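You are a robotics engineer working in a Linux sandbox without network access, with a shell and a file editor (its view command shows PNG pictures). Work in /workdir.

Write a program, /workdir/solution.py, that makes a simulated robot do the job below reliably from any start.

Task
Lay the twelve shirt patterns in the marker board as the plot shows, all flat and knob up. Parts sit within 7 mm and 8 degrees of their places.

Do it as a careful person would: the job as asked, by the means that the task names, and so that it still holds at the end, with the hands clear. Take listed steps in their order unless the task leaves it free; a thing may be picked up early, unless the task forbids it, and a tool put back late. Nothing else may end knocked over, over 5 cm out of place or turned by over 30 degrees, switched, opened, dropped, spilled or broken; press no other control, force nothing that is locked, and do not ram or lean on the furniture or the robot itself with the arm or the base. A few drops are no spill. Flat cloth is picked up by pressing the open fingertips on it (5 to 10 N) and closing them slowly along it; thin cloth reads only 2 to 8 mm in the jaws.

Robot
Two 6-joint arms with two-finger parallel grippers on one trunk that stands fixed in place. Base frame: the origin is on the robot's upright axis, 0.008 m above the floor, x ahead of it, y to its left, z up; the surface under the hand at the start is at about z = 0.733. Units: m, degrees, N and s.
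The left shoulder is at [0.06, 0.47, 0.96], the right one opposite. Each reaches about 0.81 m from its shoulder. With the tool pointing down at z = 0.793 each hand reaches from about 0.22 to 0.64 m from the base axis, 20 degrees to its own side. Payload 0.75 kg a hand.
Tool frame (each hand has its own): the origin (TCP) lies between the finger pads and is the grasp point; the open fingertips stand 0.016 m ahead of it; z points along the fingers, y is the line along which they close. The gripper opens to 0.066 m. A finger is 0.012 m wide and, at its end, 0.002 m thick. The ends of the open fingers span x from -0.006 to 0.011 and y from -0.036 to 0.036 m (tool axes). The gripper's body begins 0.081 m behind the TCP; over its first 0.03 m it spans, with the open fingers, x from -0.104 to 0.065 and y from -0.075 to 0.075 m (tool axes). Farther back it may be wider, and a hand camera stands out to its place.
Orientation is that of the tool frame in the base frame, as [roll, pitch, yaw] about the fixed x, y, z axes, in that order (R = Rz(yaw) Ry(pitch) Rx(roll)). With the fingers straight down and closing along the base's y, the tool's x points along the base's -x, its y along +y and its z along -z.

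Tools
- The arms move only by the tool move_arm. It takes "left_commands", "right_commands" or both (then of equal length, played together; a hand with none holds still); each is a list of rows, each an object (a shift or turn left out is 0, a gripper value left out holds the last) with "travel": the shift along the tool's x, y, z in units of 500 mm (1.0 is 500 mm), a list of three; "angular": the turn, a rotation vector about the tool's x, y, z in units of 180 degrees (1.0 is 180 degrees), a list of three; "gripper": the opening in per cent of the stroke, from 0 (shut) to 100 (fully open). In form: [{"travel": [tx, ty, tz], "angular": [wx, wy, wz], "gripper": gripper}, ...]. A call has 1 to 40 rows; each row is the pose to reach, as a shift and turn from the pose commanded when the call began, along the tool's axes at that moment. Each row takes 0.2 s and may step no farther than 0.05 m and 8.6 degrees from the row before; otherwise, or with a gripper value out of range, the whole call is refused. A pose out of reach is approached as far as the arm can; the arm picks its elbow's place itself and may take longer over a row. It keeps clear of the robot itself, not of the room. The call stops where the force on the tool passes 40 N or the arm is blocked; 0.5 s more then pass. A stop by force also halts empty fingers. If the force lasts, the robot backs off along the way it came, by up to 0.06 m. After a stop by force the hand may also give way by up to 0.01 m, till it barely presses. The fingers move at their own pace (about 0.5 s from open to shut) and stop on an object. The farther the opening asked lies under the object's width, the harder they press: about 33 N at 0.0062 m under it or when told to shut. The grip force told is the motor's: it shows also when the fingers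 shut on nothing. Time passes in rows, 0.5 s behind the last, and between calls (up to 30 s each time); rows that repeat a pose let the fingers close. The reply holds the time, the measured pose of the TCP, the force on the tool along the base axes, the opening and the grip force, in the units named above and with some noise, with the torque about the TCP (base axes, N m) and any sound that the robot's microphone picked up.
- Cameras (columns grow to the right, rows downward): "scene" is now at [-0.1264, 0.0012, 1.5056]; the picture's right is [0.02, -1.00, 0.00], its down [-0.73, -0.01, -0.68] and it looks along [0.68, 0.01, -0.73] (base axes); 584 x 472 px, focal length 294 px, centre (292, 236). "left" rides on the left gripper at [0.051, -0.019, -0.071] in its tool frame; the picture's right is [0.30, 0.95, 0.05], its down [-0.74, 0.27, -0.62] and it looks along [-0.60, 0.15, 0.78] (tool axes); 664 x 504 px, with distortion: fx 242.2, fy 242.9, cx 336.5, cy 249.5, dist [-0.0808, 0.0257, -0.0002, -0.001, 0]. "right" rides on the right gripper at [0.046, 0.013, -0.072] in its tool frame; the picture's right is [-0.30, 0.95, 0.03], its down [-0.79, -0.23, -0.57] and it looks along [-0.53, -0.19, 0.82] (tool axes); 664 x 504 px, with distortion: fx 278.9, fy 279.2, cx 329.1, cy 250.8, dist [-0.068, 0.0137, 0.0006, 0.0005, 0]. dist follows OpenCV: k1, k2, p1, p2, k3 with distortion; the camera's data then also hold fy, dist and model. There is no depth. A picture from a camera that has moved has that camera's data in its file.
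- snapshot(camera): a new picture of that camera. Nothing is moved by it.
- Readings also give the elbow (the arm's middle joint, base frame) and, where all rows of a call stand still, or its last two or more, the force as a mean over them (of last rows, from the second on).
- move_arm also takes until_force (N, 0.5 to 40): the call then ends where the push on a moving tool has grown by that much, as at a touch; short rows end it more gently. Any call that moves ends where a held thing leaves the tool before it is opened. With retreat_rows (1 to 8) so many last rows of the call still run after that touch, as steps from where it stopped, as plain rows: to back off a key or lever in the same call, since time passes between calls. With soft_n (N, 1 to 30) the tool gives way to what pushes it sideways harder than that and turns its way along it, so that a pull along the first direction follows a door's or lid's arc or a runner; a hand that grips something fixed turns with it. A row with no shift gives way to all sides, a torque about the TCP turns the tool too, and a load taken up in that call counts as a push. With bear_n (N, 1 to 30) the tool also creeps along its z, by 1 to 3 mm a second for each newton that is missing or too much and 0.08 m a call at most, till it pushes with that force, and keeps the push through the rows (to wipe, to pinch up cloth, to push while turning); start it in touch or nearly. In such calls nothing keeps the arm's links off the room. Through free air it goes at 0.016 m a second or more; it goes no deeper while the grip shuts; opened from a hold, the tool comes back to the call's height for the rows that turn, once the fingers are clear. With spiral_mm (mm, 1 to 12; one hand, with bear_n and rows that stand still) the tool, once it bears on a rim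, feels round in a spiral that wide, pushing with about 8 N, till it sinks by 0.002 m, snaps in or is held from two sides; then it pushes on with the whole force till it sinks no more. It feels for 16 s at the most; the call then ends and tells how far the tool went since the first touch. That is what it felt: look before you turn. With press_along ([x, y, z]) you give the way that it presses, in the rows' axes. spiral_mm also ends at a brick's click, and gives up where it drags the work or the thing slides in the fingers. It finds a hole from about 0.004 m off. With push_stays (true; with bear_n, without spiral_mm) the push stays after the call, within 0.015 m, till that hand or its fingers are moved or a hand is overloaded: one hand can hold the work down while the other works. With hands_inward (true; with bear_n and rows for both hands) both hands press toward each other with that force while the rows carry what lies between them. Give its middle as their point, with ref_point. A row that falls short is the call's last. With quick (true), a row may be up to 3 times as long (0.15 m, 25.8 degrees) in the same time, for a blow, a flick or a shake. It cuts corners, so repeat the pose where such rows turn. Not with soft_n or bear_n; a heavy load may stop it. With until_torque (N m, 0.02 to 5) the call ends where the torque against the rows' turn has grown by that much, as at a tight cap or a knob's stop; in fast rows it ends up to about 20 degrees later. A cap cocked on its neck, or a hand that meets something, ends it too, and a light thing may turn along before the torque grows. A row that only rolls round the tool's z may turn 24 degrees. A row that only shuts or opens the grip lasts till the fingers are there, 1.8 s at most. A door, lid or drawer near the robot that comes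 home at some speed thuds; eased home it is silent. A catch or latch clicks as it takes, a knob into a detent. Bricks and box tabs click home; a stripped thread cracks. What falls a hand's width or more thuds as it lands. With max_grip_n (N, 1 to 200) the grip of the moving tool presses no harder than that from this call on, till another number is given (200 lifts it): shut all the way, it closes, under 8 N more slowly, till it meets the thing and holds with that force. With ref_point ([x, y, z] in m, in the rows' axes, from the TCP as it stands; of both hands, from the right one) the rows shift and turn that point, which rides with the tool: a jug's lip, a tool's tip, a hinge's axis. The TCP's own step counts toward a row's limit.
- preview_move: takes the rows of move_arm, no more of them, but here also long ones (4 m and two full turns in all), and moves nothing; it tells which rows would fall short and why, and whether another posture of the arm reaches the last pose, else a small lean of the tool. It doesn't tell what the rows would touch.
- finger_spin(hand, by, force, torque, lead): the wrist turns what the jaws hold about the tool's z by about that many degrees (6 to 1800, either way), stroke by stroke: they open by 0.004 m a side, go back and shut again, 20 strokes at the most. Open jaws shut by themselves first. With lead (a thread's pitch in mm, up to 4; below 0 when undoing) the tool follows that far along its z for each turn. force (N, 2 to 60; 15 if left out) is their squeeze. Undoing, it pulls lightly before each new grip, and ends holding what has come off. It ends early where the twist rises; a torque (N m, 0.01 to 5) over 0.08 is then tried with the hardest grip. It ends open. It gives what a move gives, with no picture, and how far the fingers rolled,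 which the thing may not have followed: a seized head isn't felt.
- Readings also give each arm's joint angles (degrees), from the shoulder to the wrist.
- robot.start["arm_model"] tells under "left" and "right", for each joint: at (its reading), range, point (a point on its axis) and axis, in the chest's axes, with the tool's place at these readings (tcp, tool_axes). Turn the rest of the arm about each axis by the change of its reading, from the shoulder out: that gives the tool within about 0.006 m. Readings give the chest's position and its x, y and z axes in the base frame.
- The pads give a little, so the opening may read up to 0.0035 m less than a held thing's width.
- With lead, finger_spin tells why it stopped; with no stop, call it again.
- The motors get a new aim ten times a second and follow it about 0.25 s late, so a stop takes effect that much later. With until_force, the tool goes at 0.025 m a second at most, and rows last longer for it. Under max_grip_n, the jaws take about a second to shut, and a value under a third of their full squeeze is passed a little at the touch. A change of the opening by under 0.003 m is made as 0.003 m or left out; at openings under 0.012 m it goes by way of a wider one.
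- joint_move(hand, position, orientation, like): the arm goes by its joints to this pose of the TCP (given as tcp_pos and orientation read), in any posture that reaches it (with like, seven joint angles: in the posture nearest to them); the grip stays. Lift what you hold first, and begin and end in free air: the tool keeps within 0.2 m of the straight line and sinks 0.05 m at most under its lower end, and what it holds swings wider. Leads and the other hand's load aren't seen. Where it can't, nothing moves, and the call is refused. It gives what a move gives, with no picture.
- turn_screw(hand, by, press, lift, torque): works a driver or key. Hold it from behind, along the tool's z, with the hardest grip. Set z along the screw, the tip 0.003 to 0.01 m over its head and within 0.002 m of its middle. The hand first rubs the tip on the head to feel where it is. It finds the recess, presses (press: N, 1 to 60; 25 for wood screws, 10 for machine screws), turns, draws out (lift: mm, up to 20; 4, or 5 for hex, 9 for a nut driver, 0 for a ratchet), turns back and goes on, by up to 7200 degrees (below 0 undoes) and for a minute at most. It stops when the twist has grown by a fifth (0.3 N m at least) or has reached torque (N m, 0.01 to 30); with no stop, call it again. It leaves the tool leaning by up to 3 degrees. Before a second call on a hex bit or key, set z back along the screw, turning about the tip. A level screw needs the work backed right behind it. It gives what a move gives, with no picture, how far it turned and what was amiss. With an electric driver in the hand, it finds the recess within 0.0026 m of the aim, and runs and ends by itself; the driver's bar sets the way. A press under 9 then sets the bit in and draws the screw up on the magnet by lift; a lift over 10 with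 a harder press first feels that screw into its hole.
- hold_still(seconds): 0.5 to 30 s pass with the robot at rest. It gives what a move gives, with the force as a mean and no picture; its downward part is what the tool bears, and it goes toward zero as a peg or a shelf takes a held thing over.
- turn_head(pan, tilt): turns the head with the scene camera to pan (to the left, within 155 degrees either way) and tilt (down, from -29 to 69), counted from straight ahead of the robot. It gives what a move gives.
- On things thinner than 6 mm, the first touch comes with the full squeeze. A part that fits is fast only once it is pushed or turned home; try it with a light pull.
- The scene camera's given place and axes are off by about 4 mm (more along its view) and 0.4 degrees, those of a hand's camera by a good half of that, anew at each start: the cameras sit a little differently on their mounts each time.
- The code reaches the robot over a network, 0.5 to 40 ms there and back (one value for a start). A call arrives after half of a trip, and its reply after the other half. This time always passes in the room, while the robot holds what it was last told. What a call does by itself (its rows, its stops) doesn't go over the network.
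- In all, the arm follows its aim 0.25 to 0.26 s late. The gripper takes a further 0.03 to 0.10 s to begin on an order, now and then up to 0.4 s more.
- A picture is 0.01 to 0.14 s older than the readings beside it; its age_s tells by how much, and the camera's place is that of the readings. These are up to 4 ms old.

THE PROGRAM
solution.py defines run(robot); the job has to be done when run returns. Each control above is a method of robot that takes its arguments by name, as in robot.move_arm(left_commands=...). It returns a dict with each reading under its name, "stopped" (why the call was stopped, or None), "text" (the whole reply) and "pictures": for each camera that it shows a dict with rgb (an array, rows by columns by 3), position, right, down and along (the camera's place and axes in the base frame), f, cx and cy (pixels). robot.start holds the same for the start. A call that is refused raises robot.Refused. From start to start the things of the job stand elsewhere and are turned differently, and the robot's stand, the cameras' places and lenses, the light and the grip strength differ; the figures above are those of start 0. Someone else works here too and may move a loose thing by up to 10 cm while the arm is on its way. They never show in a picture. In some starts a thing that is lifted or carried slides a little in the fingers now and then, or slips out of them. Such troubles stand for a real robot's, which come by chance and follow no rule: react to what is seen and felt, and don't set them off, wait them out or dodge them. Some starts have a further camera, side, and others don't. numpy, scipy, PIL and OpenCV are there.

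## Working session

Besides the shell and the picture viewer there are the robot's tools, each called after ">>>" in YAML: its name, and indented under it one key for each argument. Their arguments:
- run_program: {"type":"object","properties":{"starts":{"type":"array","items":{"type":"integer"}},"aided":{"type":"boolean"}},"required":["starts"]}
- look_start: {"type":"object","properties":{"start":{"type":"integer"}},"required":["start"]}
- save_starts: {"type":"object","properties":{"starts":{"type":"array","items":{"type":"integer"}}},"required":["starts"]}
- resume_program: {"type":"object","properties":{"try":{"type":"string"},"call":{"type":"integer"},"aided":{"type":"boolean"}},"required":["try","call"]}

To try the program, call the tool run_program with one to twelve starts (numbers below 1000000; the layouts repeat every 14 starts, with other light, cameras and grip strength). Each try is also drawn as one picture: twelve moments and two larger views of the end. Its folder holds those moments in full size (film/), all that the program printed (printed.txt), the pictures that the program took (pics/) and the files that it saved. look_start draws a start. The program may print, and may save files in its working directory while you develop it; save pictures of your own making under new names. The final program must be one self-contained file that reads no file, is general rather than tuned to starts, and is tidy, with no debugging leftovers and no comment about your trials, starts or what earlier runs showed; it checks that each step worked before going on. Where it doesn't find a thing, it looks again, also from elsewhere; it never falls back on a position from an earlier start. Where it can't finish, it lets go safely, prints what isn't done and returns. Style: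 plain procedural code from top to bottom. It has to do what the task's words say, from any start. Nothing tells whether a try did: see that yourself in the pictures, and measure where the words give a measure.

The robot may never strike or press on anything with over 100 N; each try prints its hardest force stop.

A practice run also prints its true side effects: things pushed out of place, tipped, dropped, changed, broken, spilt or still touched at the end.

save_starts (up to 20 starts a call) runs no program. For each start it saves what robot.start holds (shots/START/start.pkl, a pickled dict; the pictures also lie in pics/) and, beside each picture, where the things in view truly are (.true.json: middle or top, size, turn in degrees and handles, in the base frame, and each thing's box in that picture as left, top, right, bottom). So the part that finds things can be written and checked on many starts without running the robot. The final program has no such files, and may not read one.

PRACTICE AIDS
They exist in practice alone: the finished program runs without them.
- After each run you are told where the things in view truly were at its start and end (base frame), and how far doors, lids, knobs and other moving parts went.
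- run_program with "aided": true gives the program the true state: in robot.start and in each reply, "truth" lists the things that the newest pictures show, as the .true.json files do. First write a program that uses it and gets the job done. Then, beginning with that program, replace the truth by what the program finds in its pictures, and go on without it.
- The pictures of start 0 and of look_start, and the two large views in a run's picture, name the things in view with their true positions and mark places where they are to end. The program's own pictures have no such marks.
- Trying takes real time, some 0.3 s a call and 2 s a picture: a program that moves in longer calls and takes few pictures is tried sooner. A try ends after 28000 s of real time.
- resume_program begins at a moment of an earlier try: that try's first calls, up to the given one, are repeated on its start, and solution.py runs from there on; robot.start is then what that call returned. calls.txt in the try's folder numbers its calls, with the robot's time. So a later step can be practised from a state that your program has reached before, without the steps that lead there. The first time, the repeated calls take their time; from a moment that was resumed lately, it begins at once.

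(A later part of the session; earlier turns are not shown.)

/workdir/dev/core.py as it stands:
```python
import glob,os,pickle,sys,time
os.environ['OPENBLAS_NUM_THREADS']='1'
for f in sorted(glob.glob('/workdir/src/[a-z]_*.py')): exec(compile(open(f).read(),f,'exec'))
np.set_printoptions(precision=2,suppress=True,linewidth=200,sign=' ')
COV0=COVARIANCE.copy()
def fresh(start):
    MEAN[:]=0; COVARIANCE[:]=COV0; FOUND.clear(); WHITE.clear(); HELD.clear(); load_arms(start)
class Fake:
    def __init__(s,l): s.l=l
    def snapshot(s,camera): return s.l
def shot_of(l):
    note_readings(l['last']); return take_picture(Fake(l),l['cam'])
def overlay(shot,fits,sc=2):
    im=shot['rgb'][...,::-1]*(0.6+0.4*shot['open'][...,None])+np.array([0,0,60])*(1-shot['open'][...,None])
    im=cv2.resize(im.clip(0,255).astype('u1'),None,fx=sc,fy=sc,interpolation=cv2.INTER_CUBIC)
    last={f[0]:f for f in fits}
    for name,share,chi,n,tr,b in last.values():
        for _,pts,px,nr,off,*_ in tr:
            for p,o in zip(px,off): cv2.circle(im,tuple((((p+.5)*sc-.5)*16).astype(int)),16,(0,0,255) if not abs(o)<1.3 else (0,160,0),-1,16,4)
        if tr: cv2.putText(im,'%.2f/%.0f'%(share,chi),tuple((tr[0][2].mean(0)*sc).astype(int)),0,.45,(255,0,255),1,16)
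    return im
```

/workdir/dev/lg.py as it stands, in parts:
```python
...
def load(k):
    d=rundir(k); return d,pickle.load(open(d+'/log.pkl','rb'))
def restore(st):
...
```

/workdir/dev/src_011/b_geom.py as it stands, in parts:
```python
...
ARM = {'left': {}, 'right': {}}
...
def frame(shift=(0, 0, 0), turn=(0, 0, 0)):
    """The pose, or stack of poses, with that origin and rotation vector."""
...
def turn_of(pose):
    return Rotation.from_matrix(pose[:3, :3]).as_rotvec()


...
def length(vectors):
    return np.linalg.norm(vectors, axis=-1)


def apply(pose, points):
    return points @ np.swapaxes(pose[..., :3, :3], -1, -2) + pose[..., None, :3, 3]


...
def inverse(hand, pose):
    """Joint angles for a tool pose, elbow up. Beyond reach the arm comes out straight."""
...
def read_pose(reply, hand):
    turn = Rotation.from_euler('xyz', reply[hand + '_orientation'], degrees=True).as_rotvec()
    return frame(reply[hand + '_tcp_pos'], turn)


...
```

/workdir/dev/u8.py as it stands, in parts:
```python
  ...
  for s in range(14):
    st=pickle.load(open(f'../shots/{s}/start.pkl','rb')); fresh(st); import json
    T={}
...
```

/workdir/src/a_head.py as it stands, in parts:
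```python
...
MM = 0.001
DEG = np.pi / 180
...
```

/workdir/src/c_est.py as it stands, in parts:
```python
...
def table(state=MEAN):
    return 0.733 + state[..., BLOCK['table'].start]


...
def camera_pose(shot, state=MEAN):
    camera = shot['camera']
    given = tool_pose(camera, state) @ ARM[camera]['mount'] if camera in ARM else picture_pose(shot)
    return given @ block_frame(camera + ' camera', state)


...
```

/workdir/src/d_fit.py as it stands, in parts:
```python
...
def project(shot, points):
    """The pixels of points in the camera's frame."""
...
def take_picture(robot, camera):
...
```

```bash
cd /workdir/dev && python3 - <<'E'
from lg import *
d,E=load('012_start11')
for e in E:
    if e[0]=='call' and e[1] in (85,86,88,90,275,276,277,278,279,280,1109): 
        h='left' if 'left_commands' in e[3] or e[3].get('hand')=='left' or e[3].get('camera')=='left' else 'right'
        r=e[4]; print(e[1],e[2],h,len(e[3].get(h+'_commands',[])),*[r.get(h+k) for k in('_tcp_pos','_orientation','_force','_torque','_joint angles','_elbow')],r.get('stopped'), [ (k,r[k]) for k in r if 'reach' in k],r.get('heard'))
E
python3 lg.py 012_start11 533 570 1 | cut -c1-250; python3 lg.py 012_start11 show 552 555 558 564 567 569
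```

```text
85 move_arm left 25 [0.2907, 0.5465, 1.0529] [-177.3, -2.3, -176.9] [1.1, -0.3, -3.0] [0.1, -0.11, 0.04] [-19.9, -19.9, 0.0, 111.8, 1.9, 91.1, -16.9] [0.0171, 0.454, 1.2621] None [] None
86 move_arm right 40 [0.3216, 0.0417, 0.8168] [-178.8, -40.7, 29.6] [-1.8, -5.8, 1.8] [0.14, 0.09, 0.08] [71.3, 38.8, 0.0, 90.0, -56.6, 30.0, -93.7] [0.135, -0.2482, 1.156] None [('right hand out of reach, approached as far as the arm can', "row 39 (row 39: the arm would meet the robot's body; short by 0.02 m and 1.0 degrees)")] None
88 move_arm right 25 [0.325, 0.0522, 0.8093] [-178.8, -42.0, 30.2] [-1.2, -6.5, 1.1] [0.08, 0.05, 0.14] [71.5, 41.3, 0.0, 87.6, -59.4, 29.7, -91.5] [0.1371, -0.2401, 1.1462] None [('right hand out of reach, approached as far as the arm can', "row 24 (row 24: the arm would meet the robot's body; short by 0.009 m and 0.0 degrees)")] None
90 move_arm right 25 [0.3247, 0.0497, 0.8088] [-178.8, -42.2, 30.4] [-1.4, -6.3, 2.0] [0.09, 0.04, 0.15] [71.4, 40.9, 0.0, 88.6, -60.6, 29.2, -90.4] [0.1368, -0.2412, 1.148] None [('right hand out of reach, approached as far as the arm can', "row 24 (row 24: the arm would meet the robot's body; short by 0.011 m and 0.0 degrees)")] None
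275 snapshot left 0 None None None None None None None [] None
276 move_arm left 25 [0.4258, 0.676, 0.8139] [176.4, -39.0, -43.8] [-3.8, -2.2, 4.2] [0.84, -0.51, 0.58] [-46.8, 31.3, 0.0, 105.0, 47.0, 59.2, 57.5] [0.2019, 0.621, 1.185] stopped in row 25 (left hand): the force on the tool passed its limit at 40 N (the readings are from after the stop); the commanded pose is now the measured one [] None
277 joint_move left 0 [0.4209, 0.671, 0.8194] [173.9, -38.9, -42.1] [1.4, 0.5, -3.8] [0.09, -0.05, 0.08] [-46.8, 30.3, 0.0, 105.4, 45.9, 60.8, 59.8] [0.1989, 0.618, 1.1888] None [] None
278 move_arm left 40 [0.4055, 0.6778, 0.8242] [175.8, -39.4, -56.4] [-4.6, -2.4, 4.1] [0.97, -0.72, 0.44] [-48.2, 32.3, 0.0, 100.4, 39.5, 69.3, 52.1] [0.201, 0.627, 1.182] stopped in row 5 (left hand): the force on the tool passed its limit at 54 N (the readings are from after the stop); the commanded pose is now the measured one [] None
279 joint_move left 0 [0.4016, 0.6725, 0.8302] [173.2, -39.8, -54.7] [0.2, 0.0, -3.6] [0.07, -0.07, 0.12] [-48.0, 31.6, 0.0, 100.6, 38.9, 71.2, 54.0] [0.199, 0.625, 1.1842] None [] None
280 move_arm left 35 [0.522, 0.6097, 0.8116] [-178.8, -36.9, 141.6] [-9.7, -0.9, 1.5] [-0.1, -0.12, -0.01] [-7.0, 56.1, 0.0, 54.6, -24.6, 97.2, -42.0] [0.3399, 0.5039, 1.0781] None [] None
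1109 move_arm right 40 [0.3201, 0.0495, 0.8143] [-178.0, -41.8, 32.5] [-2.3, -6.1, 3.1] [0.13, 0.12, 0.07] [71.1, 39.4, 0.0, 90.2, -59.6, 26.8, -93.1] [0.137, -0.2461, 1.1539] None [('right hand out of reach, approached as far as the arm can', "row 39 (row 39: the arm would meet the robot's body; short by 0.014 m and 1.0 degrees)")] None
533 flat right front -0.17 1.06 -1.00 1.00
533 laid right front err [4.71 -6.18 -0.78] -0.5 tilt 0/0.0 z [0.74, 0.76] off [0.42 1.60] 0.3
533 plan sleeve 2 right -10 285 0.19 0.23 None
533 route 0.07
533  fits boad:100/0 left:81/3 left:81/0 rigt:100/2 sle1:100/0 sle2:98/0 yoke:100/0 colr:100/0 cold:100/0 cuf1:100/0 cuf2:100/1 poc1:98/0 poc2:100/0 rigt:100/0
534 route 0.06
536  fits boad:99/0 rigt:99/0 sle1:82/1 sle1:100/6 yoke:100/0 colr:97/0 cold:100/0 cuf2:89/0 cuf2:89/0 poc1:98/0 poc2:97/0 sle2:100/0 find sleeve 2:94
538 settled 1 0.78
539  fits boad:100/0 sle1:100/1 sle2:100/0 yoke:98/0 colr:94/0 cold:100/0 poc1:97/0 poc2:100/1
541 settled 1 0.94
542 pregrip sleeve 2 err [0.24 -4.60 -0.75] -1.0 tilt 0/0.0 z [0.73, 0.75]
542  fits sle1:100/0 sle2:100/0 poc1:96/1 poc2:97/0
543 grip 10.40
545 held sleeve 2 err [0.31 -4.32 -0.89] -0.9 tilt 0/0.2 z [0.783, 0.803] slid [-0.28 -0.19 -0.21] [0.17 0.08 74.79]
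545 route 0.08
545  fits sle2:100/0 colr:100/0 cold:100/0 cuf2:82/12 poc1:70/0 poc1:71/0
547 held sleeve 2 err [2.55 -3.46 -1.21] -0.8 tilt 0/0.2 z [0.784, 0.805] slid [-0.06 -0.13 -0.12] [0.16 0.44 74.66]
547 pack -1.00 [2.40 -0.30] [2.40 1.20] [0.00 1.00]
547  fits boad:97/1 sle2:98/0 sle1:100/0 cuf1:100/0
548 settled 1 2.14
549 held sleeve 2 err [2.76 -3.74 -0.76] -0.6 tilt 1/0.5 z [0.766, 0.787] slid [-0.30 -0.15 -0.15] [0.14 0.17 74.91]
549 pack -1.00 [2.40 0.00] [2.40 1.20] [0.00 1.00]
549  fits boad:98/0 sle2:100/0 sle1:100/0 cuf1:100/0
551 settled 2 0.82
552 held sleeve 2 err [1.99 -2.92 -0.83] -1.0 tilt 0/0.2 z [0.749, 0.769] slid [-0.25 -0.18 -0.15] [0.20 0.04 74.91]
552 pack -1.00 [2.40 -0.30] [2.40 1.20] [0.00 1.00]
552  fits boad:97/0 sle2:100/0 sle1:100/0 cuf1:100/0
553 settled 1 0.34
555 held sleeve 2 err [2.27 -3.38 -1.38] -0.5 tilt 1/0.4 z [0.743, 0.764] slid [-0.24 -0.23 -0.12] [0.29 -0.00 74.93]
555  fits boad:90/1 sle2:100/0 sle1:100/0 cuf1:100/1
559 unsettled 1.88 False
563 unsettled 1.78 False
564 held sleeve 2 err [2.18 -3.38 -0.60] -0.8 tilt 2/1.0 z [0.741, 0.764] slid [-0.25 -0.64 0.01] [-0.24 0.25 74.98]
564  fits boad:92/0 sle2:100/12 sle1:100/0 cuf1:100/0
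567  fits boad:98/0 sle1:100/0 sle2:100/1 cuf1:81/0 cuf1:81/0
569 flat sleeve 2 -0.00 3.92 -1.00 1.00
569 laid sleeve 2 err [2.14 -2.89 -0.91] -0.8 tilt 2/1.8 z [0.74, 0.765] off [1.34 1.18] 1.0
569 plan sleeve 2 left -10 255 0.22 0.21 None
569 route 0.17
569  fits boad:100/1 sle1:100/0 sle2:100/0 cuf1:88/0 cuf1:88/0
570 route 0.11
```

View /workdir/dev/a.png

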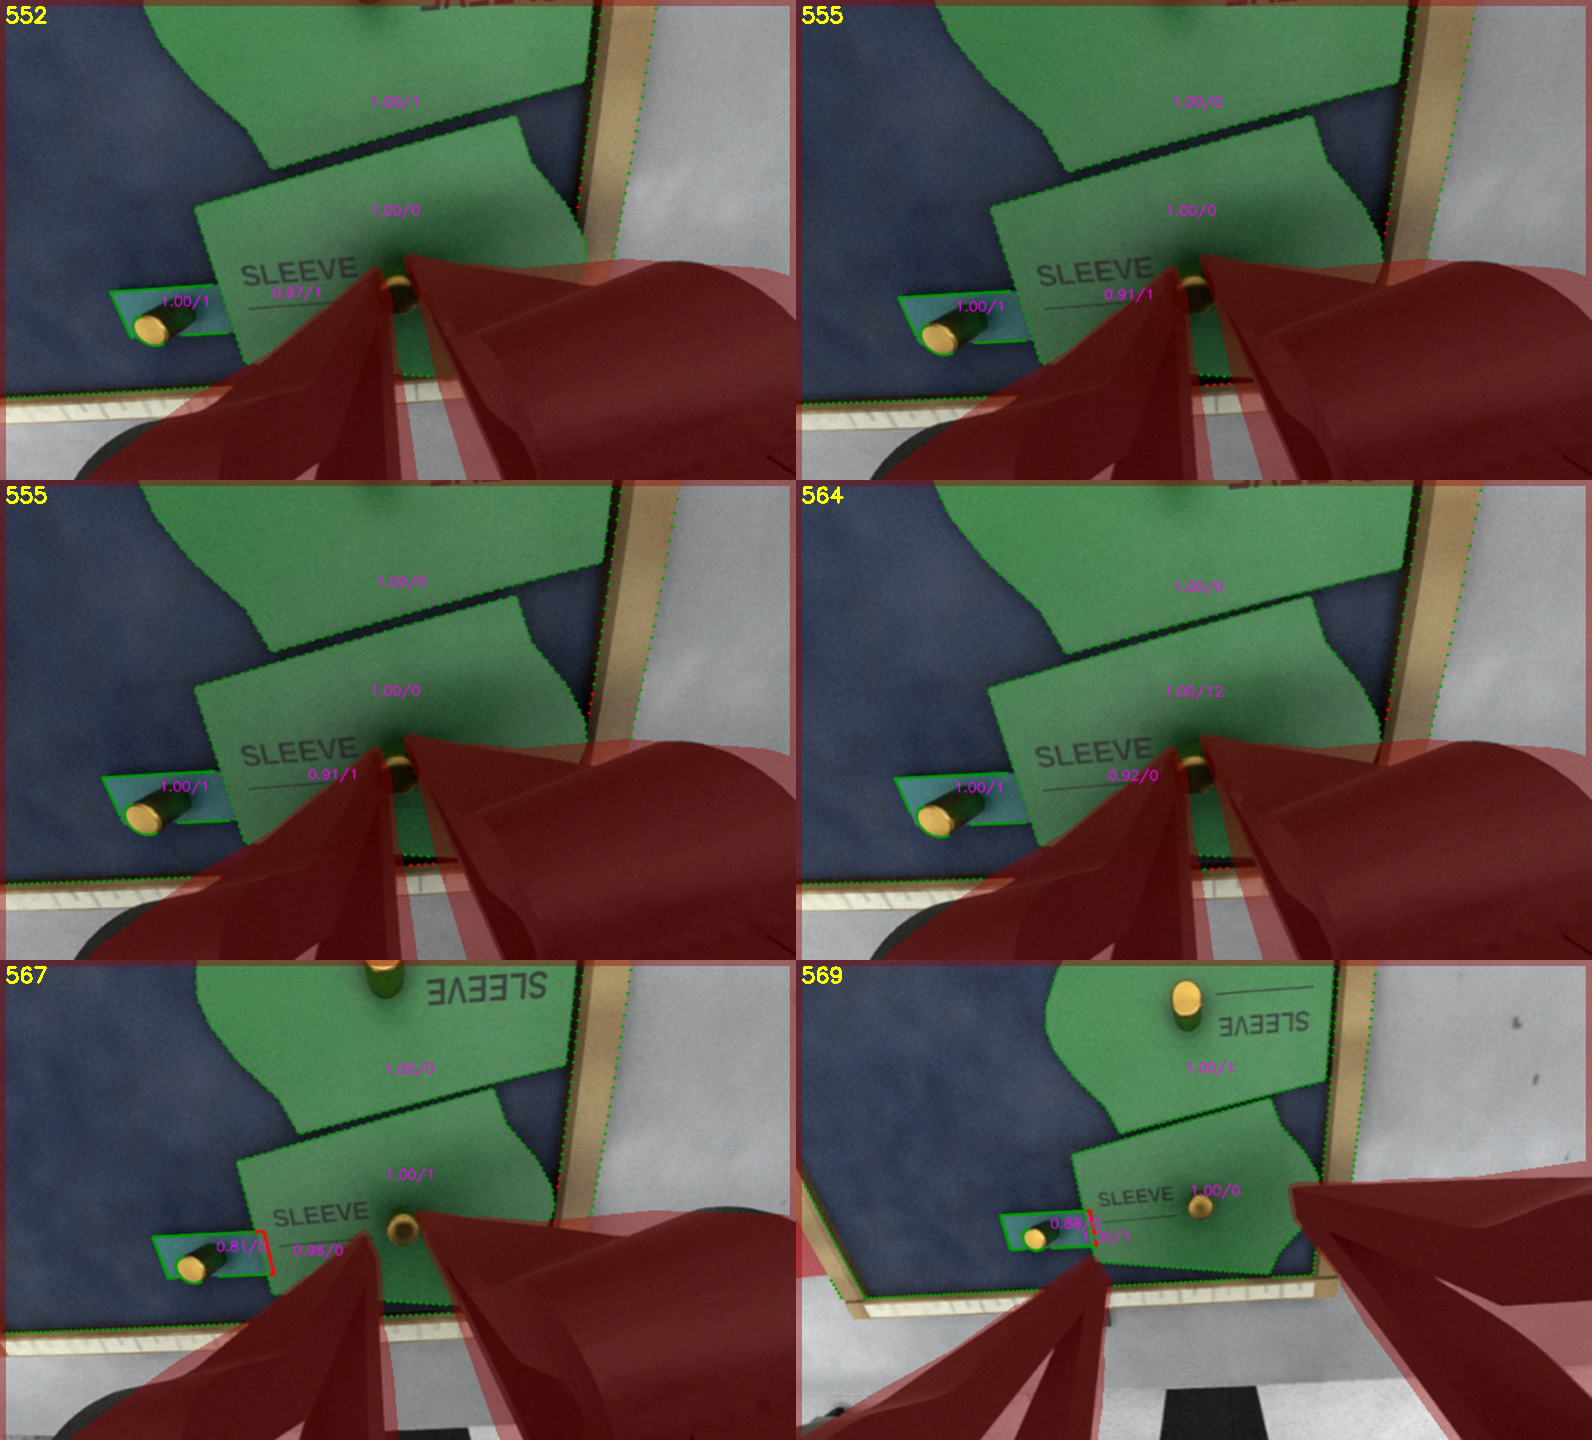

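```bash
cd /workdir/dev && ls ../runs/012_start11/pics | head -30 | tr '\n' ' '; python3 lg.py 012_start11 0 57 1 | grep find | cut -c1-250; python3 - <<'E'
import cv2,numpy as np
d='../runs/012_start11/pics/'
import glob
fs=[d+'000_scene.png']+[glob.glob(d+'%03d_*.png'%c)[0] for c in (36,38,282) if glob.glob(d+'%03d_*.png'%c)]
print(fs)
ims=[cv2.resize(cv2.imread(f),(797,605)) for f in fs]
while len(ims)<4: ims.append(ims[0]*0)
cv2.imwrite('a.png',np.vstack([np.hstack(ims[:2]),np.hstack(ims[2:])]))
E
```

```text
000_left.json 000_left.png 000_right.json 000_right.png 000_scene.json 000_scene.png 004_scene.json 004_scene.png 007_right.json 007_right.png 010_right.json 010_right.png 013_right.json 013_right.png 016_right.json 016_right.png 019_right.json 019_right.png 022_right.json 022_right.png 027_left.json 027_left.png 030_left.json 030_left.png 033_left.json 033_left.png 036_left.json 036_left.png 039_left.json 039_left.png 32  fits boad:97/7 back:96/0 left:96/0 rigt:98/0 sle1:100/0 sle2:100/0 colr:65/0 find back:91 find left front:89 find right front:93 find sleeve 1:87 find sleeve 2:83 find yoke:92 find collar:84 find collar stand:88 find cuff 1:85 find cuff 2:86 find
34  fits boad:97/1 back:96/5 left:98/1 rigt:100/6 colr:97/1 cuf1:85/1 find yoke:42 find collar:80 find cuff 1:59 find pocket 1:33 find pocket 2:33
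36  fits boad:92/10 back:99/2 left:99/0 colr:100/2 cuf2:92/1 poc1:100/2 poc2:100/1 find yoke:32 find collar stand:47 find cuff 2:74 find pocket 1:73 find pocket 2:70
38  fits back:98/6 cuf2:96/2 poc2:100/1 find collar stand:36
40  fits boad:96/0 back:99/1 left:100/4 cuf1:98/8 poc2:97/0 find yoke:27
44  fits boad:100/1 back:100/0 cuf1:98/2 find yoke:24
47  fits boad:98/0 rigt:94/1 sle1:97/4 sle2:100/2 yoke:100/0 find yoke:68
55  fits yoke:98/0 find collar stand:42
57  fits boad:96/1 sle2:100/2 yoke:100/0 cold:97/0 find collar stand:71
['../runs/012_start11/pics/000_scene.png', '../runs/012_start11/pics/036_left.png']
```

View /workdir/dev/a.png

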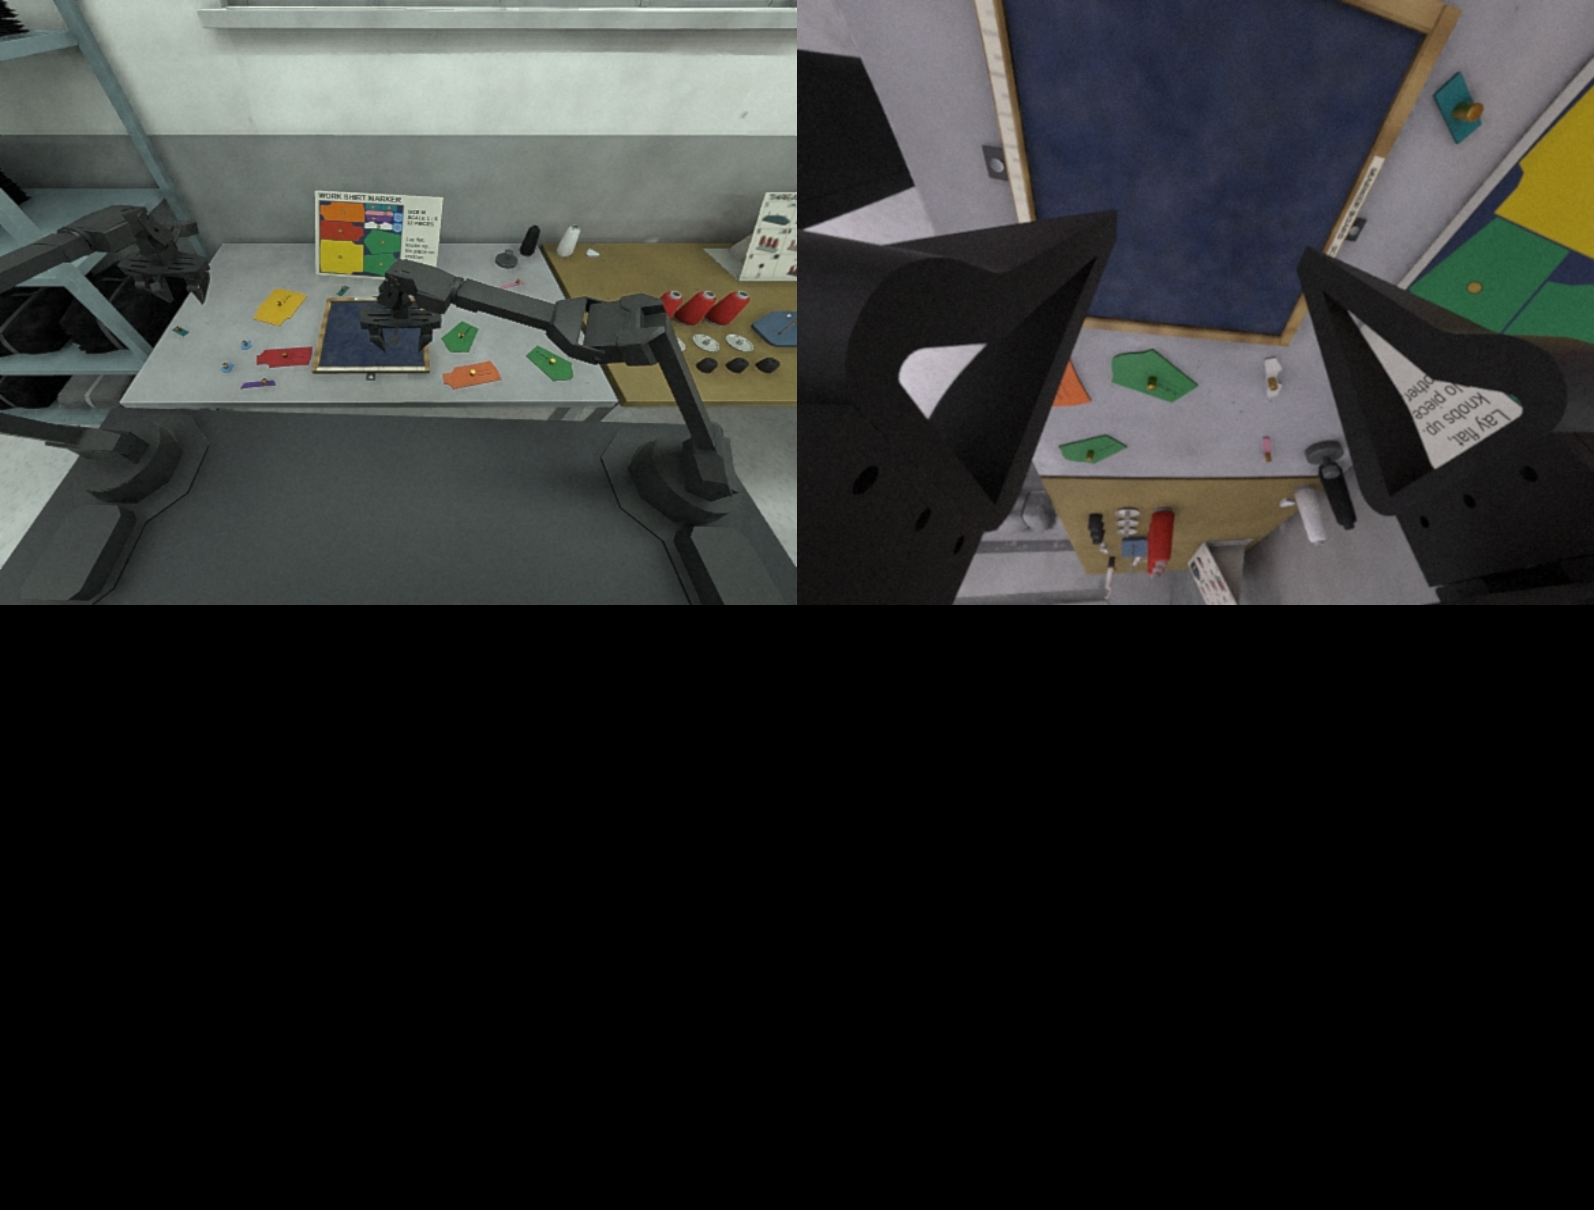

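```bash
cd /workdir/dev && cat core.py ed.py build.py; ls ../shots; python3 lg.py 012_start4 195 210 1 | cut -c1-200 | grep -v settled;  python3 lg.py 012_start5 284 296 1 | cut -c1-200; python3 lg.py 012_start5 376 388 1 | cut -c1-200
```

```text
import glob,os,pickle,sys,time
os.environ['OPENBLAS_NUM_THREADS']='1'
for f in sorted(glob.glob('/workdir/src/[a-z]_*.py')): exec(compile(open(f).read(),f,'exec'))
np.set_printoptions(precision=2,suppress=True,linewidth=200,sign=' ')
COV0=COVARIANCE.copy()
def fresh(start):
    MEAN[:]=0; COVARIANCE[:]=COV0; FOUND.clear(); WHITE.clear(); HELD.clear(); load_arms(start)
class Fake:
    def __init__(s,l): s.l=l
    def snapshot(s,camera): return s.l
def shot_of(l):
    note_readings(l['last']); return take_picture(Fake(l),l['cam'])
def overlay(shot,fits,sc=2):
    im=shot['rgb'][...,::-1]*(0.6+0.4*shot['open'][...,None])+np.array([0,0,60])*(1-shot['open'][...,None])
    im=cv2.resize(im.clip(0,255).astype('u1'),None,fx=sc,fy=sc,interpolation=cv2.INTER_CUBIC)
    last={f[0]:f for f in fits}
    for name,share,chi,n,tr,b in last.values():
        for _,pts,px,nr,off,*_ in tr:
            for p,o in zip(px,off): cv2.circle(im,tuple((((p+.5)*sc-.5)*16).astype(int)),16,(0,0,255) if not abs(o)<1.3 else (0,160,0),-1,16,4)
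        if tr: cv2.putText(im,'%.2f/%.0f'%(share,chi),tuple((tr[0][2].mean(0)*sc).astype(int)),0,.45,(255,0,255),1,16)
    return im
def sub(f,*pairs):
    import glob
    p=glob.glob(f'/workdir/src/{f}_*.py')[0]; s=open(p).read()
    for a,b in zip(pairs[::2],pairs[1::2]):
        assert s.count(a)==1,(s.count(a),a)
        s=s.replace(a,b)
    open(p,'w').write(s)
def fn(f,name,text):
    import glob,re
    p=glob.glob(f'/workdir/src/{f}_*.py')[0]; s=open(p).read()
    a=s.index(f'def {name}('); m=re.search(r'\n+(?=[^\s])|\n*\Z',s[a:])
    if text.strip(): s=s[:a]+text.strip('\n')+s[a+m.start():]
    else: s=s[:a]+s[a+m.end():]
    open(p,'w').write(s)
import glob,sys,re
final=len(sys.argv)>1 and sys.argv[1]=='final'
s=''.join(open(f).read() for f in sorted(glob.glob('/workdir/src/[a-y]_*.py' if final else '/workdir/src/[a-z]_*.py')))
if final: s=re.sub(r'\n{4,}','\n\n\n',''.join(l for l in s.splitlines(True) if not l.rstrip().endswith('# DEV')))
compile(s,'s','exec'); open('/workdir/solution.py','w').write(s); print(len(s.splitlines()),'lines')
0
1
10
11
12
13
2
3
4
5
6
7
8
9
196 pregrip pocket 1 err [-2.10 1.41 0.33] -0.3 tilt 0/0.0 z [0.743, 0.761]
196  fits boad:100/1 poc1:86/15 poc1:97/0
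197 grip 9.80
199 held pocket 1 err [-2.08 0.75 0.35] -0.2 tilt 0/0.6 z [0.786, 0.805] slid [-0.08 -0.10 0.36] [-0.12 -0.55 74.87]
199 route 0.20
199  fits boad:98/0 poc1:100/4
202 held pocket 1 err [-2.64 1.35 0.57] -0.1 tilt 1/0.7 z [0.785, 0.804] slid [-0.17 -0.02 0.64] [-0.25 -1.27 74.96]
202 pack 4.00 [-2.40 0.00] [0.90 2.10] [0.00 0.00]
202  fits boad:99/0 poc1:100/3 left:98/0 sle2:98/4 poc2:100/0
206 held pocket 1 err [-2.18 0.43 -0.02] 0.1 tilt 2/0.1 z [0.765, 0.785] slid [-0.25 0.04 0.84] [-0.27 -1.51 74.97]
206 pack 4.00 [-2.40 0.00] [0.90 2.10] [0.00 0.00]
206  fits boad:97/0 poc1:98/1 left:98/1 poc2:100/0
209 held pocket 1 err [-2.17 1.10 0.72] -0.2 tilt 2/0.3 z [0.75, 0.77] slid [-0.25 0.04 0.83] [-0.28 -1.51 74.97]
209 FAILED pocket 1 True True True
209  fits boad:98/2 poc1:9/0 poc1:9/0 left:97/4 poc2:100/0
210 route 0.20
294 unsettled 3.27 True
294 FAILED cuff 1 True True True
295 route 0.22
386 unsettled 1.73 True
386 FAILED collar stand True True True
387 route 0.26
```

```bash
cd /workdir/dev && python3 lg.py 012_start5 270 294 2 | cut -c1-150; python3 lg.py 012_start5 366 386 2 | cut -c1-150; python3 lg.py 012_start5 0 700 0 | grep plan | head -12; cat zm.py; python3 zm.py 012_4:206:pocket1 012_4:209:pocket1 012_4:236:pocket1
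```

```text
270 grip 10.20
271 miss [-0.04 0.32 -0.41 0.19 0.26 0.04] [-0.00 -0.94 -0.40 -0.08 1.33 0.17] 4 True
272 held cuff 1 err [-2.91 -0.09 -0.70] 179.9 tilt 0/1.1 z [0.791, 0.811] slid [-0.55 0.02 -0.24] [0.14 1.08 -90.13]
272 route 0.21
272  fits boad:100/0 cuf1:98/1 rigt:97/0 sle1:83/0 sle1:83/0 colr:97/0
274 miss [0.01 -0.07 0.21 -0.05 -0.11 -0.29] [-0.26 3.18 -6.21 1.58 1.83 -12.31] 24 True
275 held cuff 1 err [-4.41 -0.55 -0.70] 179.5 tilt 1/0.4 z [0.79, 0.81] slid [-0.69 -0.01 -0.20] [0.36 1.51 -90.07]
275 pack 4.00 [-0.60 -1.80] [1.80 1.50] [0.00 0.00]
275  fits boad:93/2 cuf1:80/0 cuf1:80/0 back:100/1 cuf2:95/1 poc1:91/0
276 miss [-0.03 0.34 -0.99 0.09 0.40 -0.06] [-0.04 0.68 0.59 0.16 -1.19 -0.08] 2 True
277 miss [-0.03 -0.04 0.04 0.07 -0.10 -0.01] [-0.03 0.34 -0.99 0.09 0.40 -0.06] 1 True
277 settled 2 0.44
278 held cuff 1 err [-4.46 -0.85 -0.81] 179.7 tilt 2/0.1 z [0.77, 0.79] slid [-0.72 -0.06 -0.21] [0.38 1.67 -90.09]
278 pack 4.00 [-0.60 -1.80] [1.80 1.50] [0.00 0.00]
278  fits boad:97/1 cuf1:91/0 cuf2:99/1 poc1:92/2
279 miss [0.20 -0.21 0.22 -0.23 -0.37 0.47] [-0.05 0.70 0.05 0.04 -0.78 0.01] 2 True
280 miss [0.12 0.22 -0.50 0.03 0.14 0.08] [0.20 -0.21 0.22 -0.23 -0.37 0.47] 1 True
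281 miss [0.09 -0.02 -0.15 -0.05 0.22 -0.00] [0.12 0.22 -0.50 0.03 0.14 0.08] 1 True
281 settled 3 1.23
282 held cuff 1 err [-4.19 -0.52 -0.24] 179.6 tilt 2/0.1 z [0.754, 0.774] slid [-0.77 -0.02 -0.11] [0.39 1.86 -90.05]
282 pack 4.00 [-0.60 -1.80] [1.80 1.50] [0.00 0.00]
282  fits boad:95/0 cuf1:95/0 cuf2:99/1 poc1:96/1
283 miss [0.07 0.10 -0.25 0.08 0.35 -0.04] [0.04 0.16 -0.20 0.12 0.15 -0.09] 1 True
284 miss [0.08 0.08 -0.20 0.08 0.32 -0.03] [0.07 0.10 -0.25 0.08 0.35 -0.04] 1 True
285 miss [0.05 -0.32 0.66 -0.35 -0.37 0.42] [0.08 0.08 -0.20 0.08 0.32 -0.03] 1 True
286 miss [0.08 -0.15 -0.04 -0.31 0.02 0.31] [0.05 -0.32 0.66 -0.35 -0.37 0.42] 1 True
287 miss [0.00 0.32 0.09 -0.08 0.42 0.11] [0.08 -0.15 -0.04 -0.31 0.02 0.31] 1 True
288 miss [0.02 -0.11 -0.43 0.19 0.27 0.03] [0.00 0.32 0.09 -0.08 0.42 0.11] 1 True
289 miss [0.00 -0.07 0.44 -0.08 -0.31 0.08] [0.02 -0.11 -0.43 0.19 0.27 0.03] 1 True
290 miss [-0.01 -0.18 0.52 -0.06 -0.02 -0.23] [0.00 -0.07 0.44 -0.08 -0.31 0.08] 1 True
291 miss [-0.01 0.05 -0.68 0.17 0.49 0.10] [-0.01 -0.18 0.52 -0.06 -0.02 -0.23] 1 True
292 miss [0.00 0.10 -0.82 0.12 0.77 -0.16] [-0.01 0.05 -0.68 0.17 0.49 0.10] 1 True
293 miss [0.01 0.12 -0.86 0.12 0.79 -0.15] [0.00 0.10 -0.82 0.12 0.77 -0.16] 1 True
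294 miss [-0.03 -0.41 0.88 0.07 -0.82 0.27] [0.01 0.12 -0.86 0.12 0.79 -0.15] 1 True
294 unsettled 3.27 True
294 FAILED cuff 1 True True True
366 held collar stand err [-3.37 0.29 -1.34] -0.5 tilt 0/0.3 z [0.789, 0.809] slid [-0.05 -0.04 0.23] [0.39 -0.15 104.93]
366 route 0.26
366  fits cold:94/1 yoke:100/7
367 miss [-0.03 -0.38 0.05 0.15 0.00 -0.15] [-1.98 3.30 -6.40 0.16 3.08 -16.99] 24 True
368 held collar stand err [-4.88 -1.41 -0.41] -0.5 tilt 0/0.8 z [0.786, 0.806] slid [-0.19 -0.01 0.53] [0.56 0.13 104.98]
368 pack 4.40 [0.00 0.00] [1.20 2.10] [0.00 0.00]
368  fits boad:99/2 cold:100/1 cuf1:100/2 cuf2:98/1 poc1:100/1 poc2:100/0
369 miss [-0.16 -0.29 0.10 0.18 -0.12 -0.21] [-0.10 0.61 0.43 0.27 -1.36 -0.28] 2 True
370 miss [-0.06 -0.02 -0.15 -0.01 0.35 0.06] [-0.16 -0.29 0.10 0.18 -0.12 -0.21] 1 True
370 settled 2 1.26
371 held collar stand err [-4.43 -1.15 -0.63] -0.1 tilt 1/0.1 z [0.769, 0.789] slid [-0.24 0.02 0.65] [0.61 0.06 105.03]
371 pack 4.40 [0.00 0.00] [1.20 2.10] [0.00 0.00]
371  fits boad:98/2 cold:98/0 cuf1:100/2 cuf2:98/1 poc1:98/0 poc2:100/0
372 miss [-0.04 0.17 -0.02 0.11 -0.24 -0.26] [-0.04 0.62 0.20 -0.04 -0.77 0.07] 2 True
373 miss [-0.07 0.07 -0.15 0.05 0.21 -0.26] [-0.04 0.17 -0.02 0.11 -0.24 -0.26] 1 True
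373 settled 2 0.63
374 held collar stand err [-4.48 -0.76 0.04] -0.5 tilt 0/0.1 z [0.755, 0.774] slid [-0.26 -0.00 0.71] [0.63 0.08 105.01]
374 pack 4.40 [0.00 0.00] [1.20 2.10] [0.00 0.00]
374  fits boad:98/1 cold:97/0 cuf1:100/2 cuf2:98/1 poc1:97/0
375 miss [-0.03 0.00 -0.37 0.03 0.06 -0.13] [-0.08 0.09 0.08 0.07 -0.14 -0.34] 1 True
376 miss [-0.04 -0.02 -0.31 0.05 0.30 -0.04] [-0.03 0.00 -0.37 0.03 0.06 -0.13] 1 True
377 miss [-0.02 0.05 -0.26 0.04 0.04 -0.03] [-0.04 -0.02 -0.31 0.05 0.30 -0.04] 1 True
378 miss [-0.01 0.01 -0.19 -0.13 -0.13 0.14] [-0.02 0.05 -0.26 0.04 0.04 -0.03] 1 True
379 miss [-0.04 -0.07 -0.00 0.08 0.46 0.15] [-0.01 0.01 -0.19 -0.13 -0.13 0.14] 1 True
380 miss [0.10 0.59 -0.19 0.03 0.20 0.10] [-0.04 -0.07 -0.00 0.08 0.46 0.15] 1 True
381 miss [-0.07 0.10 0.22 -0.01 -0.27 -0.06] [0.10 0.59 -0.19 0.03 0.20 0.10] 1 True
382 miss [0.09 0.02 -0.54 0.02 0.33 0.20] [-0.07 0.10 0.22 -0.01 -0.27 -0.06] 1 True
383 miss [-0.23 0.07 0.48 0.08 -0.44 -0.16] [0.09 0.02 -0.54 0.02 0.33 0.20] 1 True
384 miss [-0.04 -0.15 0.21 0.08 -0.59 0.03] [-0.23 0.07 0.48 0.08 -0.44 -0.16] 1 True
385 miss [0.03 0.23 -0.13 -0.10 -0.13 -0.03] [-0.04 -0.15 0.21 0.08 -0.59 0.03] 1 True
386 miss [0.00 -0.44 0.99 0.05 -0.73 -0.03] [0.03 0.23 -0.13 -0.10 -0.13 -0.03] 1 True
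386 unsettled 1.73 True
386 FAILED collar stand True True True
40 plan cuff 2 left -36 195 2.28 5.38 [0.40 -0.03]
64 plan cuff 2 right -10 255 0.18 0.19 None
95 plan pocket 1 left 0 45 0.21 4.37 [0.35 -0.00]
120 plan pocket 1 right 0 135 0.13 0.12 None
152 plan pocket 2 left 0 315 0.12 4.40 [0.35 -0.00]
179 plan pocket 2 right 0 240 0.14 0.14 None
224 plan cuff 1 left -10 45 0.42 4.72 [0.37 -0.00]
230 plan cuff 1 left 12 240 0.41 4.79 [0.37 -0.00]
235 plan cuff 1 left 0 150 0.13 4.66 [0.37 0.03]
260 plan cuff 1 right -10 90 0.22 0.33 None
307 plan cuff 1 right 12 285 0.32 0.36 None
352 plan collar stand right 0 255 0.13 0.29 None
from lg import *
from functools import lru_cache
load=lru_cache(4)(load)
def pname(a): return [n for n in [*KIND,'board'] if n.replace(' ','')==a][0]
def zoom(spec,w=100,h=75,sc=4):
    r,c,n=spec.split(':'); d,E=load(r.replace('_','_start')); n=pname(n)
    c=max(e[1] for e in E if e[0]=='call' and e[2]=='snapshot' and e[1]<=int(c))
    shot=reshot(d,E,c); F=[f for e in E if e[0]=='fits' and e[1]==c for f in e[2]]
    if os.environ.get('NEW'): FITS.clear(); loosen(n,doubt(.5,.5)); fit(shot,n); F=list(FITS); print(spec,F[-1][5])
    own=[f for f in F if f[0]==n and f[4]]
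    p=own[-1][4][0][2].mean(0) if own else project(shot,body_to_camera(shot,n)[:3,3])
    k=6 if n=='board' else 3.5 if np.ptp(OUTLINE[n],axis=0).min()>.05 else 1.5
    im=overlay(shot,F,sc/k); im=cv2.getRectSubPix(im,(int(w*sc),int(h*sc)),tuple(float(v) for v in p*sc/k)); cv2.putText(im,spec,(5,16),0,.5,(0,255,255),1); return im
if __name__=='__main__':
    ims=[zoom(a) for a in sys.argv[1:]]; cols=min(4,len(ims))
    while len(ims)%cols: ims.append(ims[0]*0)
    cv2.imwrite('a.png',np.vstack([np.hstack(ims[i:i+cols]) for i in range(0,len(ims),cols)]))
```

View /workdir/dev/a.png

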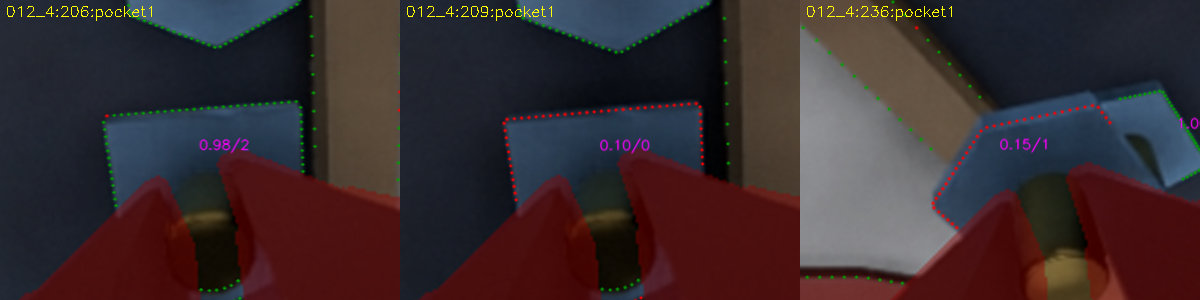

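```bash
cd /workdir/dev && cat > v1.py <<'E'
from lg import *
def track(run):
    d,E=load(run); st=[e for e in E if e[0]=='call' and e[5]][0]; restore(st[5]); cmd={}; out=[]
    for e in E:
        if e[0]!='call': continue
        if e[5]: cmd={h:e[5]['ARM'][h]['command'] for h in ARM}
        if e[2]=='joint_move': cmd[e[3]['hand']]=frame(e[3]['position'],Rotation.from_euler('xyz',e[3]['orientation'],degrees=True).as_rotvec())
        if e[2]=='move_arm' and cmd:
            h='left' if 'left_commands' in e[3] else 'right'; rows=e[3][h+'_commands']; r=rows[-1]
            c0=cmd[h]; cmd[h]=cmd[h]@frame(np.array(r['travel'])*.5,np.array(r['angular'])*np.pi)
            out.append((e[1],h,len(rows),c0,cmd[h],read_pose(e[4],h),e[4]['clock'],e[4]['stopped'] or any('reach' in k for k in e[4])))
    return out
if __name__=='__main__':
  for c,h,n,c0,c1,p,t,s in track(sys.argv[1]):
    if int(sys.argv[2])<=c<=int(sys.argv[3]): print(c,n,t,'cmd',inverse(h,c1)/DEG,'c-r',(inverse(h,c1)-inverse(h,p))/DEG,'dcmd mm',(c1-c0)[:3,3]/MM,'%.2f'%(length(turn_of(np.linalg.inv(c0)@c1))/DEG))
E
python3 v1.py 012_start5 276 296;  python3 v1.py 012_start5 372 386
```

```text
276 3 460.5 cmd [  37.71   57.66   47.2    -3.16   66.06 -139.81] c-r [-0.21  0.11 -1.12  0.28  0.44 -0.29] dcmd mm [ -5.06  -3.04 -26.16] 1.27
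277 2 461.4 cmd [  37.74   57.79   46.01   -3.13   66.22 -139.83] c-r [-0.18 -0.14 -1.29  0.29  0.1  -0.27] dcmd mm [ 3.43  3.24  5.17] 0.89
279 3 462.8 cmd [  37.61   59.22   47.12   -3.05   64.76 -139.66] c-r [-0.01 -0.32 -0.11 -0.01 -0.17  0.35] dcmd mm [ -2.96  -3.59 -20.58] 1.11
280 2 463.8 cmd [  37.84   57.14   47.21   -3.28   64.61 -139.53] c-r [ 0.14 -1.98 -0.75  0.02  0.19  0.1 ] dcmd mm [  3.88   5.2   21.79] 2.16
281 2 464.7 cmd [  37.89   59.13   46.15   -3.12   64.72 -139.5 ] c-r [ 0.16 -0.21 -1.45  0.09  0.38  0.05] dcmd mm [ -1.46   0.1  -15.43] 1.06
283 2 465.8 cmd [  37.86   59.5    45.65   -2.98   65.02 -139.85] c-r [ 0.14 -0.1  -1.61  0.24  0.59 -0.3 ] dcmd mm [ 0.08  0.3  -1.32] 0.34
284 2 466.8 cmd [  37.92   59.54   45.55   -2.95   65.16 -139.82] c-r [ 0.2  -0.09 -1.66  0.27  0.71 -0.25] dcmd mm [-0.51  0.47  0.05] 0.09
285 2 467.7 cmd [  37.95   59.57   45.47   -2.92   65.29 -139.8 ] c-r [ 0.21 -0.45 -0.88 -0.13  0.14  0.22] dcmd mm [-0.38  0.25  0.05] 0.08
286 2 468.6 cmd [  37.97   57.6    46.57   -3.14   64.88 -139.54] c-r [ 0.26 -2.26 -0.49 -0.31  0.12  0.36] dcmd mm [  1.8    0.86  15.18] 1.32
287 2 469.5 cmd [  38.01   57.54   45.75   -3.26   65.06 -139.42] c-r [ 0.21 -1.85 -1.17 -0.2   0.71  0.28] dcmd mm [ 2.69  2.04  5.26] 0.72
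288 2 470.4 cmd [  37.84   59.45   46.55   -3.29   65.2  -139.37] c-r [ 0.07 -0.37 -0.9   0.03  0.69  0.25] dcmd mm [ -6.62  -7.54 -25.06] 2.86
289 2 471.3 cmd [  37.92   57.66   45.7    -3.06   65.31 -139.45] c-r [ 0.12 -2.12 -0.88 -0.    0.22  0.21] dcmd mm [  6.06   6.66  23.77] 2.53
290 2 472.2 cmd [  37.84   57.63   46.38   -3.22   64.88 -139.35] c-r [ 0.04 -2.25 -0.12 -0.13  0.09  0.01] dcmd mm [-0.53 -1.99 -3.28] 0.28
291 2 473.1 cmd [  37.8    57.56   46.58   -3.24   64.95 -139.78] c-r [-0.   -2.09 -1.12  0.07  0.67 -0.09] dcmd mm [-0.45 -1.01 -0.43] 0.46
292 2 474.1 cmd [  37.8    59.4    45.87   -3.09   65.18 -139.44] c-r [ 0.   -0.2  -1.96  0.17  1.18 -0.01] dcmd mm [ -2.46  -1.37 -15.81] 1.41
293 2 475.0 cmd [  37.84   59.44   45.67   -3.04   65.38 -139.74] c-r [ 0.05 -0.14 -2.2   0.21  1.4  -0.3 ] dcmd mm [-0.22  0.53  0.56] 0.32
294 2 475.9 cmd [  37.87   59.49   45.47   -2.99   65.58 -139.8 ] c-r [ 0.04 -0.62 -0.66  0.21 -0.01  0.06] dcmd mm [-0.16  0.41  0.49] 0.09
295 4 477.2 cmd [  37.87   55.07   43.5    -2.91   70.39 -140.35] c-r [ 0.06 -2.25 -0.48  0.23 -0.07 -0.08] dcmd mm [  2.89   2.15  55.75] 1.60
296 40 485.8 cmd [ 48.21  43.96  68.73  11.02  64.59  92.  ] c-r [ 0.13 -0.1  -1.31  0.19 -0.03  0.31] dcmd mm [-158.1    54.65  -20.03] 132.26
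372 3 574.7 cmd [  33.65   55.23   54.2     1.92   67.66 -130.22] c-r [-0.16 -0.49  0.2   0.01 -0.33 -0.14] dcmd mm [ -3.99  -3.51 -33.94] 1.93
373 2 575.6 cmd [  33.61   55.29   53.66    2.14   67.56 -130.32] c-r [-0.23 -0.52 -0.47  0.18  0.02 -0.25] dcmd mm [ 2.27  1.92  2.14] 0.61
375 2 576.8 cmd [  33.56   55.48   54.2     2.19   67.47 -130.45] c-r [-0.24 -0.56 -0.16  0.18 -0.05 -0.22] dcmd mm [-2.35 -1.99 -4.63] 0.63
376 2 577.7 cmd [  33.64   54.55   53.43    2.14   67.59 -130.51] c-r [-0.16 -1.52 -0.87  0.16  0.32 -0.18] dcmd mm [  4.91   4.09  13.33] 1.59
377 2 578.6 cmd [  33.6    54.1    53.31    2.21   67.71 -130.49] c-r [-0.19 -1.9  -0.94  0.21  0.18 -0.16] dcmd mm [ 1.39  0.64  5.19] 0.46
378 2 579.5 cmd [  33.65   55.45   53.2     2.19   67.7  -130.49] c-r [-0.13 -0.59 -0.97  0.02 -0.    0.01] dcmd mm [ -3.11  -1.46 -13.1 ] 1.24
379 2 580.5 cmd [  33.7    54.68   53.13    1.96   67.49 -130.35] c-r [-0.11 -1.43 -0.86  0.    0.37  0.17] dcmd mm [ 2.97  1.65  8.2 ] 1.07
380 2 581.4 cmd [  33.55   53.52   53.56    2.19   67.68 -130.29] c-r [-0.12 -1.94 -0.62  0.18  0.31  0.18] dcmd mm [ 0.82 -0.4   9.5 ] 0.65
381 2 582.3 cmd [  34.     55.48   53.12    2.16   67.76 -130.25] c-r [ 0.16 -0.47 -0.65  0.11 -0.08  0.05] dcmd mm [ -5.61   1.6  -17.6 ] 1.66
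382 2 583.2 cmd [  33.56   55.52   54.05    2.07   67.67 -130.5 ] c-r [-0.12 -0.5  -0.47  0.06  0.43  0.07] dcmd mm [-1.21 -6.47 -5.18] 0.89
383 2 584.1 cmd [  33.97   55.01   53.21    2.14   67.65 -130.27] c-r [-0.03 -0.97 -0.3   0.18 -0.35 -0.07] dcmd mm [ 2.52  6.95  9.55] 1.38
384 2 585.0 cmd [  33.59   55.54   53.85    2.21   67.8  -130.42] c-r [-0.21 -0.66  0.07  0.26 -0.36 -0.03] dcmd mm [-2.54 -5.98 -8.74] 1.35
385 2 586.1 cmd [  33.62   53.72   53.93    2.24   67.6  -130.36] c-r [-0.11 -2.1  -0.18  0.11 -0.09 -0.02] dcmd mm [  4.51   3.44  17.98] 1.94
386 2 587.0 cmd [  33.83   55.48   53.4     1.99   67.55 -130.39] c-r [ 0.06 -1.    0.4   0.   -0.74 -0.06] dcmd mm [ -2.62  -0.18 -15.  ] 1.24
```

```bash
cd /workdir/dev && cat > v2.py <<'E'
from core import *
ims=[]
for s in range(14):
    st=pickle.load(open(f'../shots/{s}/start.pkl','rb')); fresh(st)
    shot=take_picture(Fake(st),'scene')
    im=np.ascontiguousarray(shot['rgb'][60:350,20:564,::-1].clip(0,255).astype('u1'))
    for y in (-.8,-.7,-.6,-.5,.5,.6,.7,.8):
        p=project(shot,apply(np.linalg.inv(camera_pose(shot)),np.array([[.25,y,table()],[.75,y,table()]])))-[20,60]
        cv2.line(im,tuple(p[0].astype(int)),tuple(p[1].astype(int)),(0,0,255),1,16)
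    cv2.putText(im,str(s),(5,20),0,.7,(0,255,255),2); ims.append(im)
ims.append(ims[0]*0)
cv2.imwrite('a.png',np.vstack([np.hstack(ims[i:i+3]) for i in range(0,15,3)]))
E
python3 v2.py
```

```text
(no output)
```

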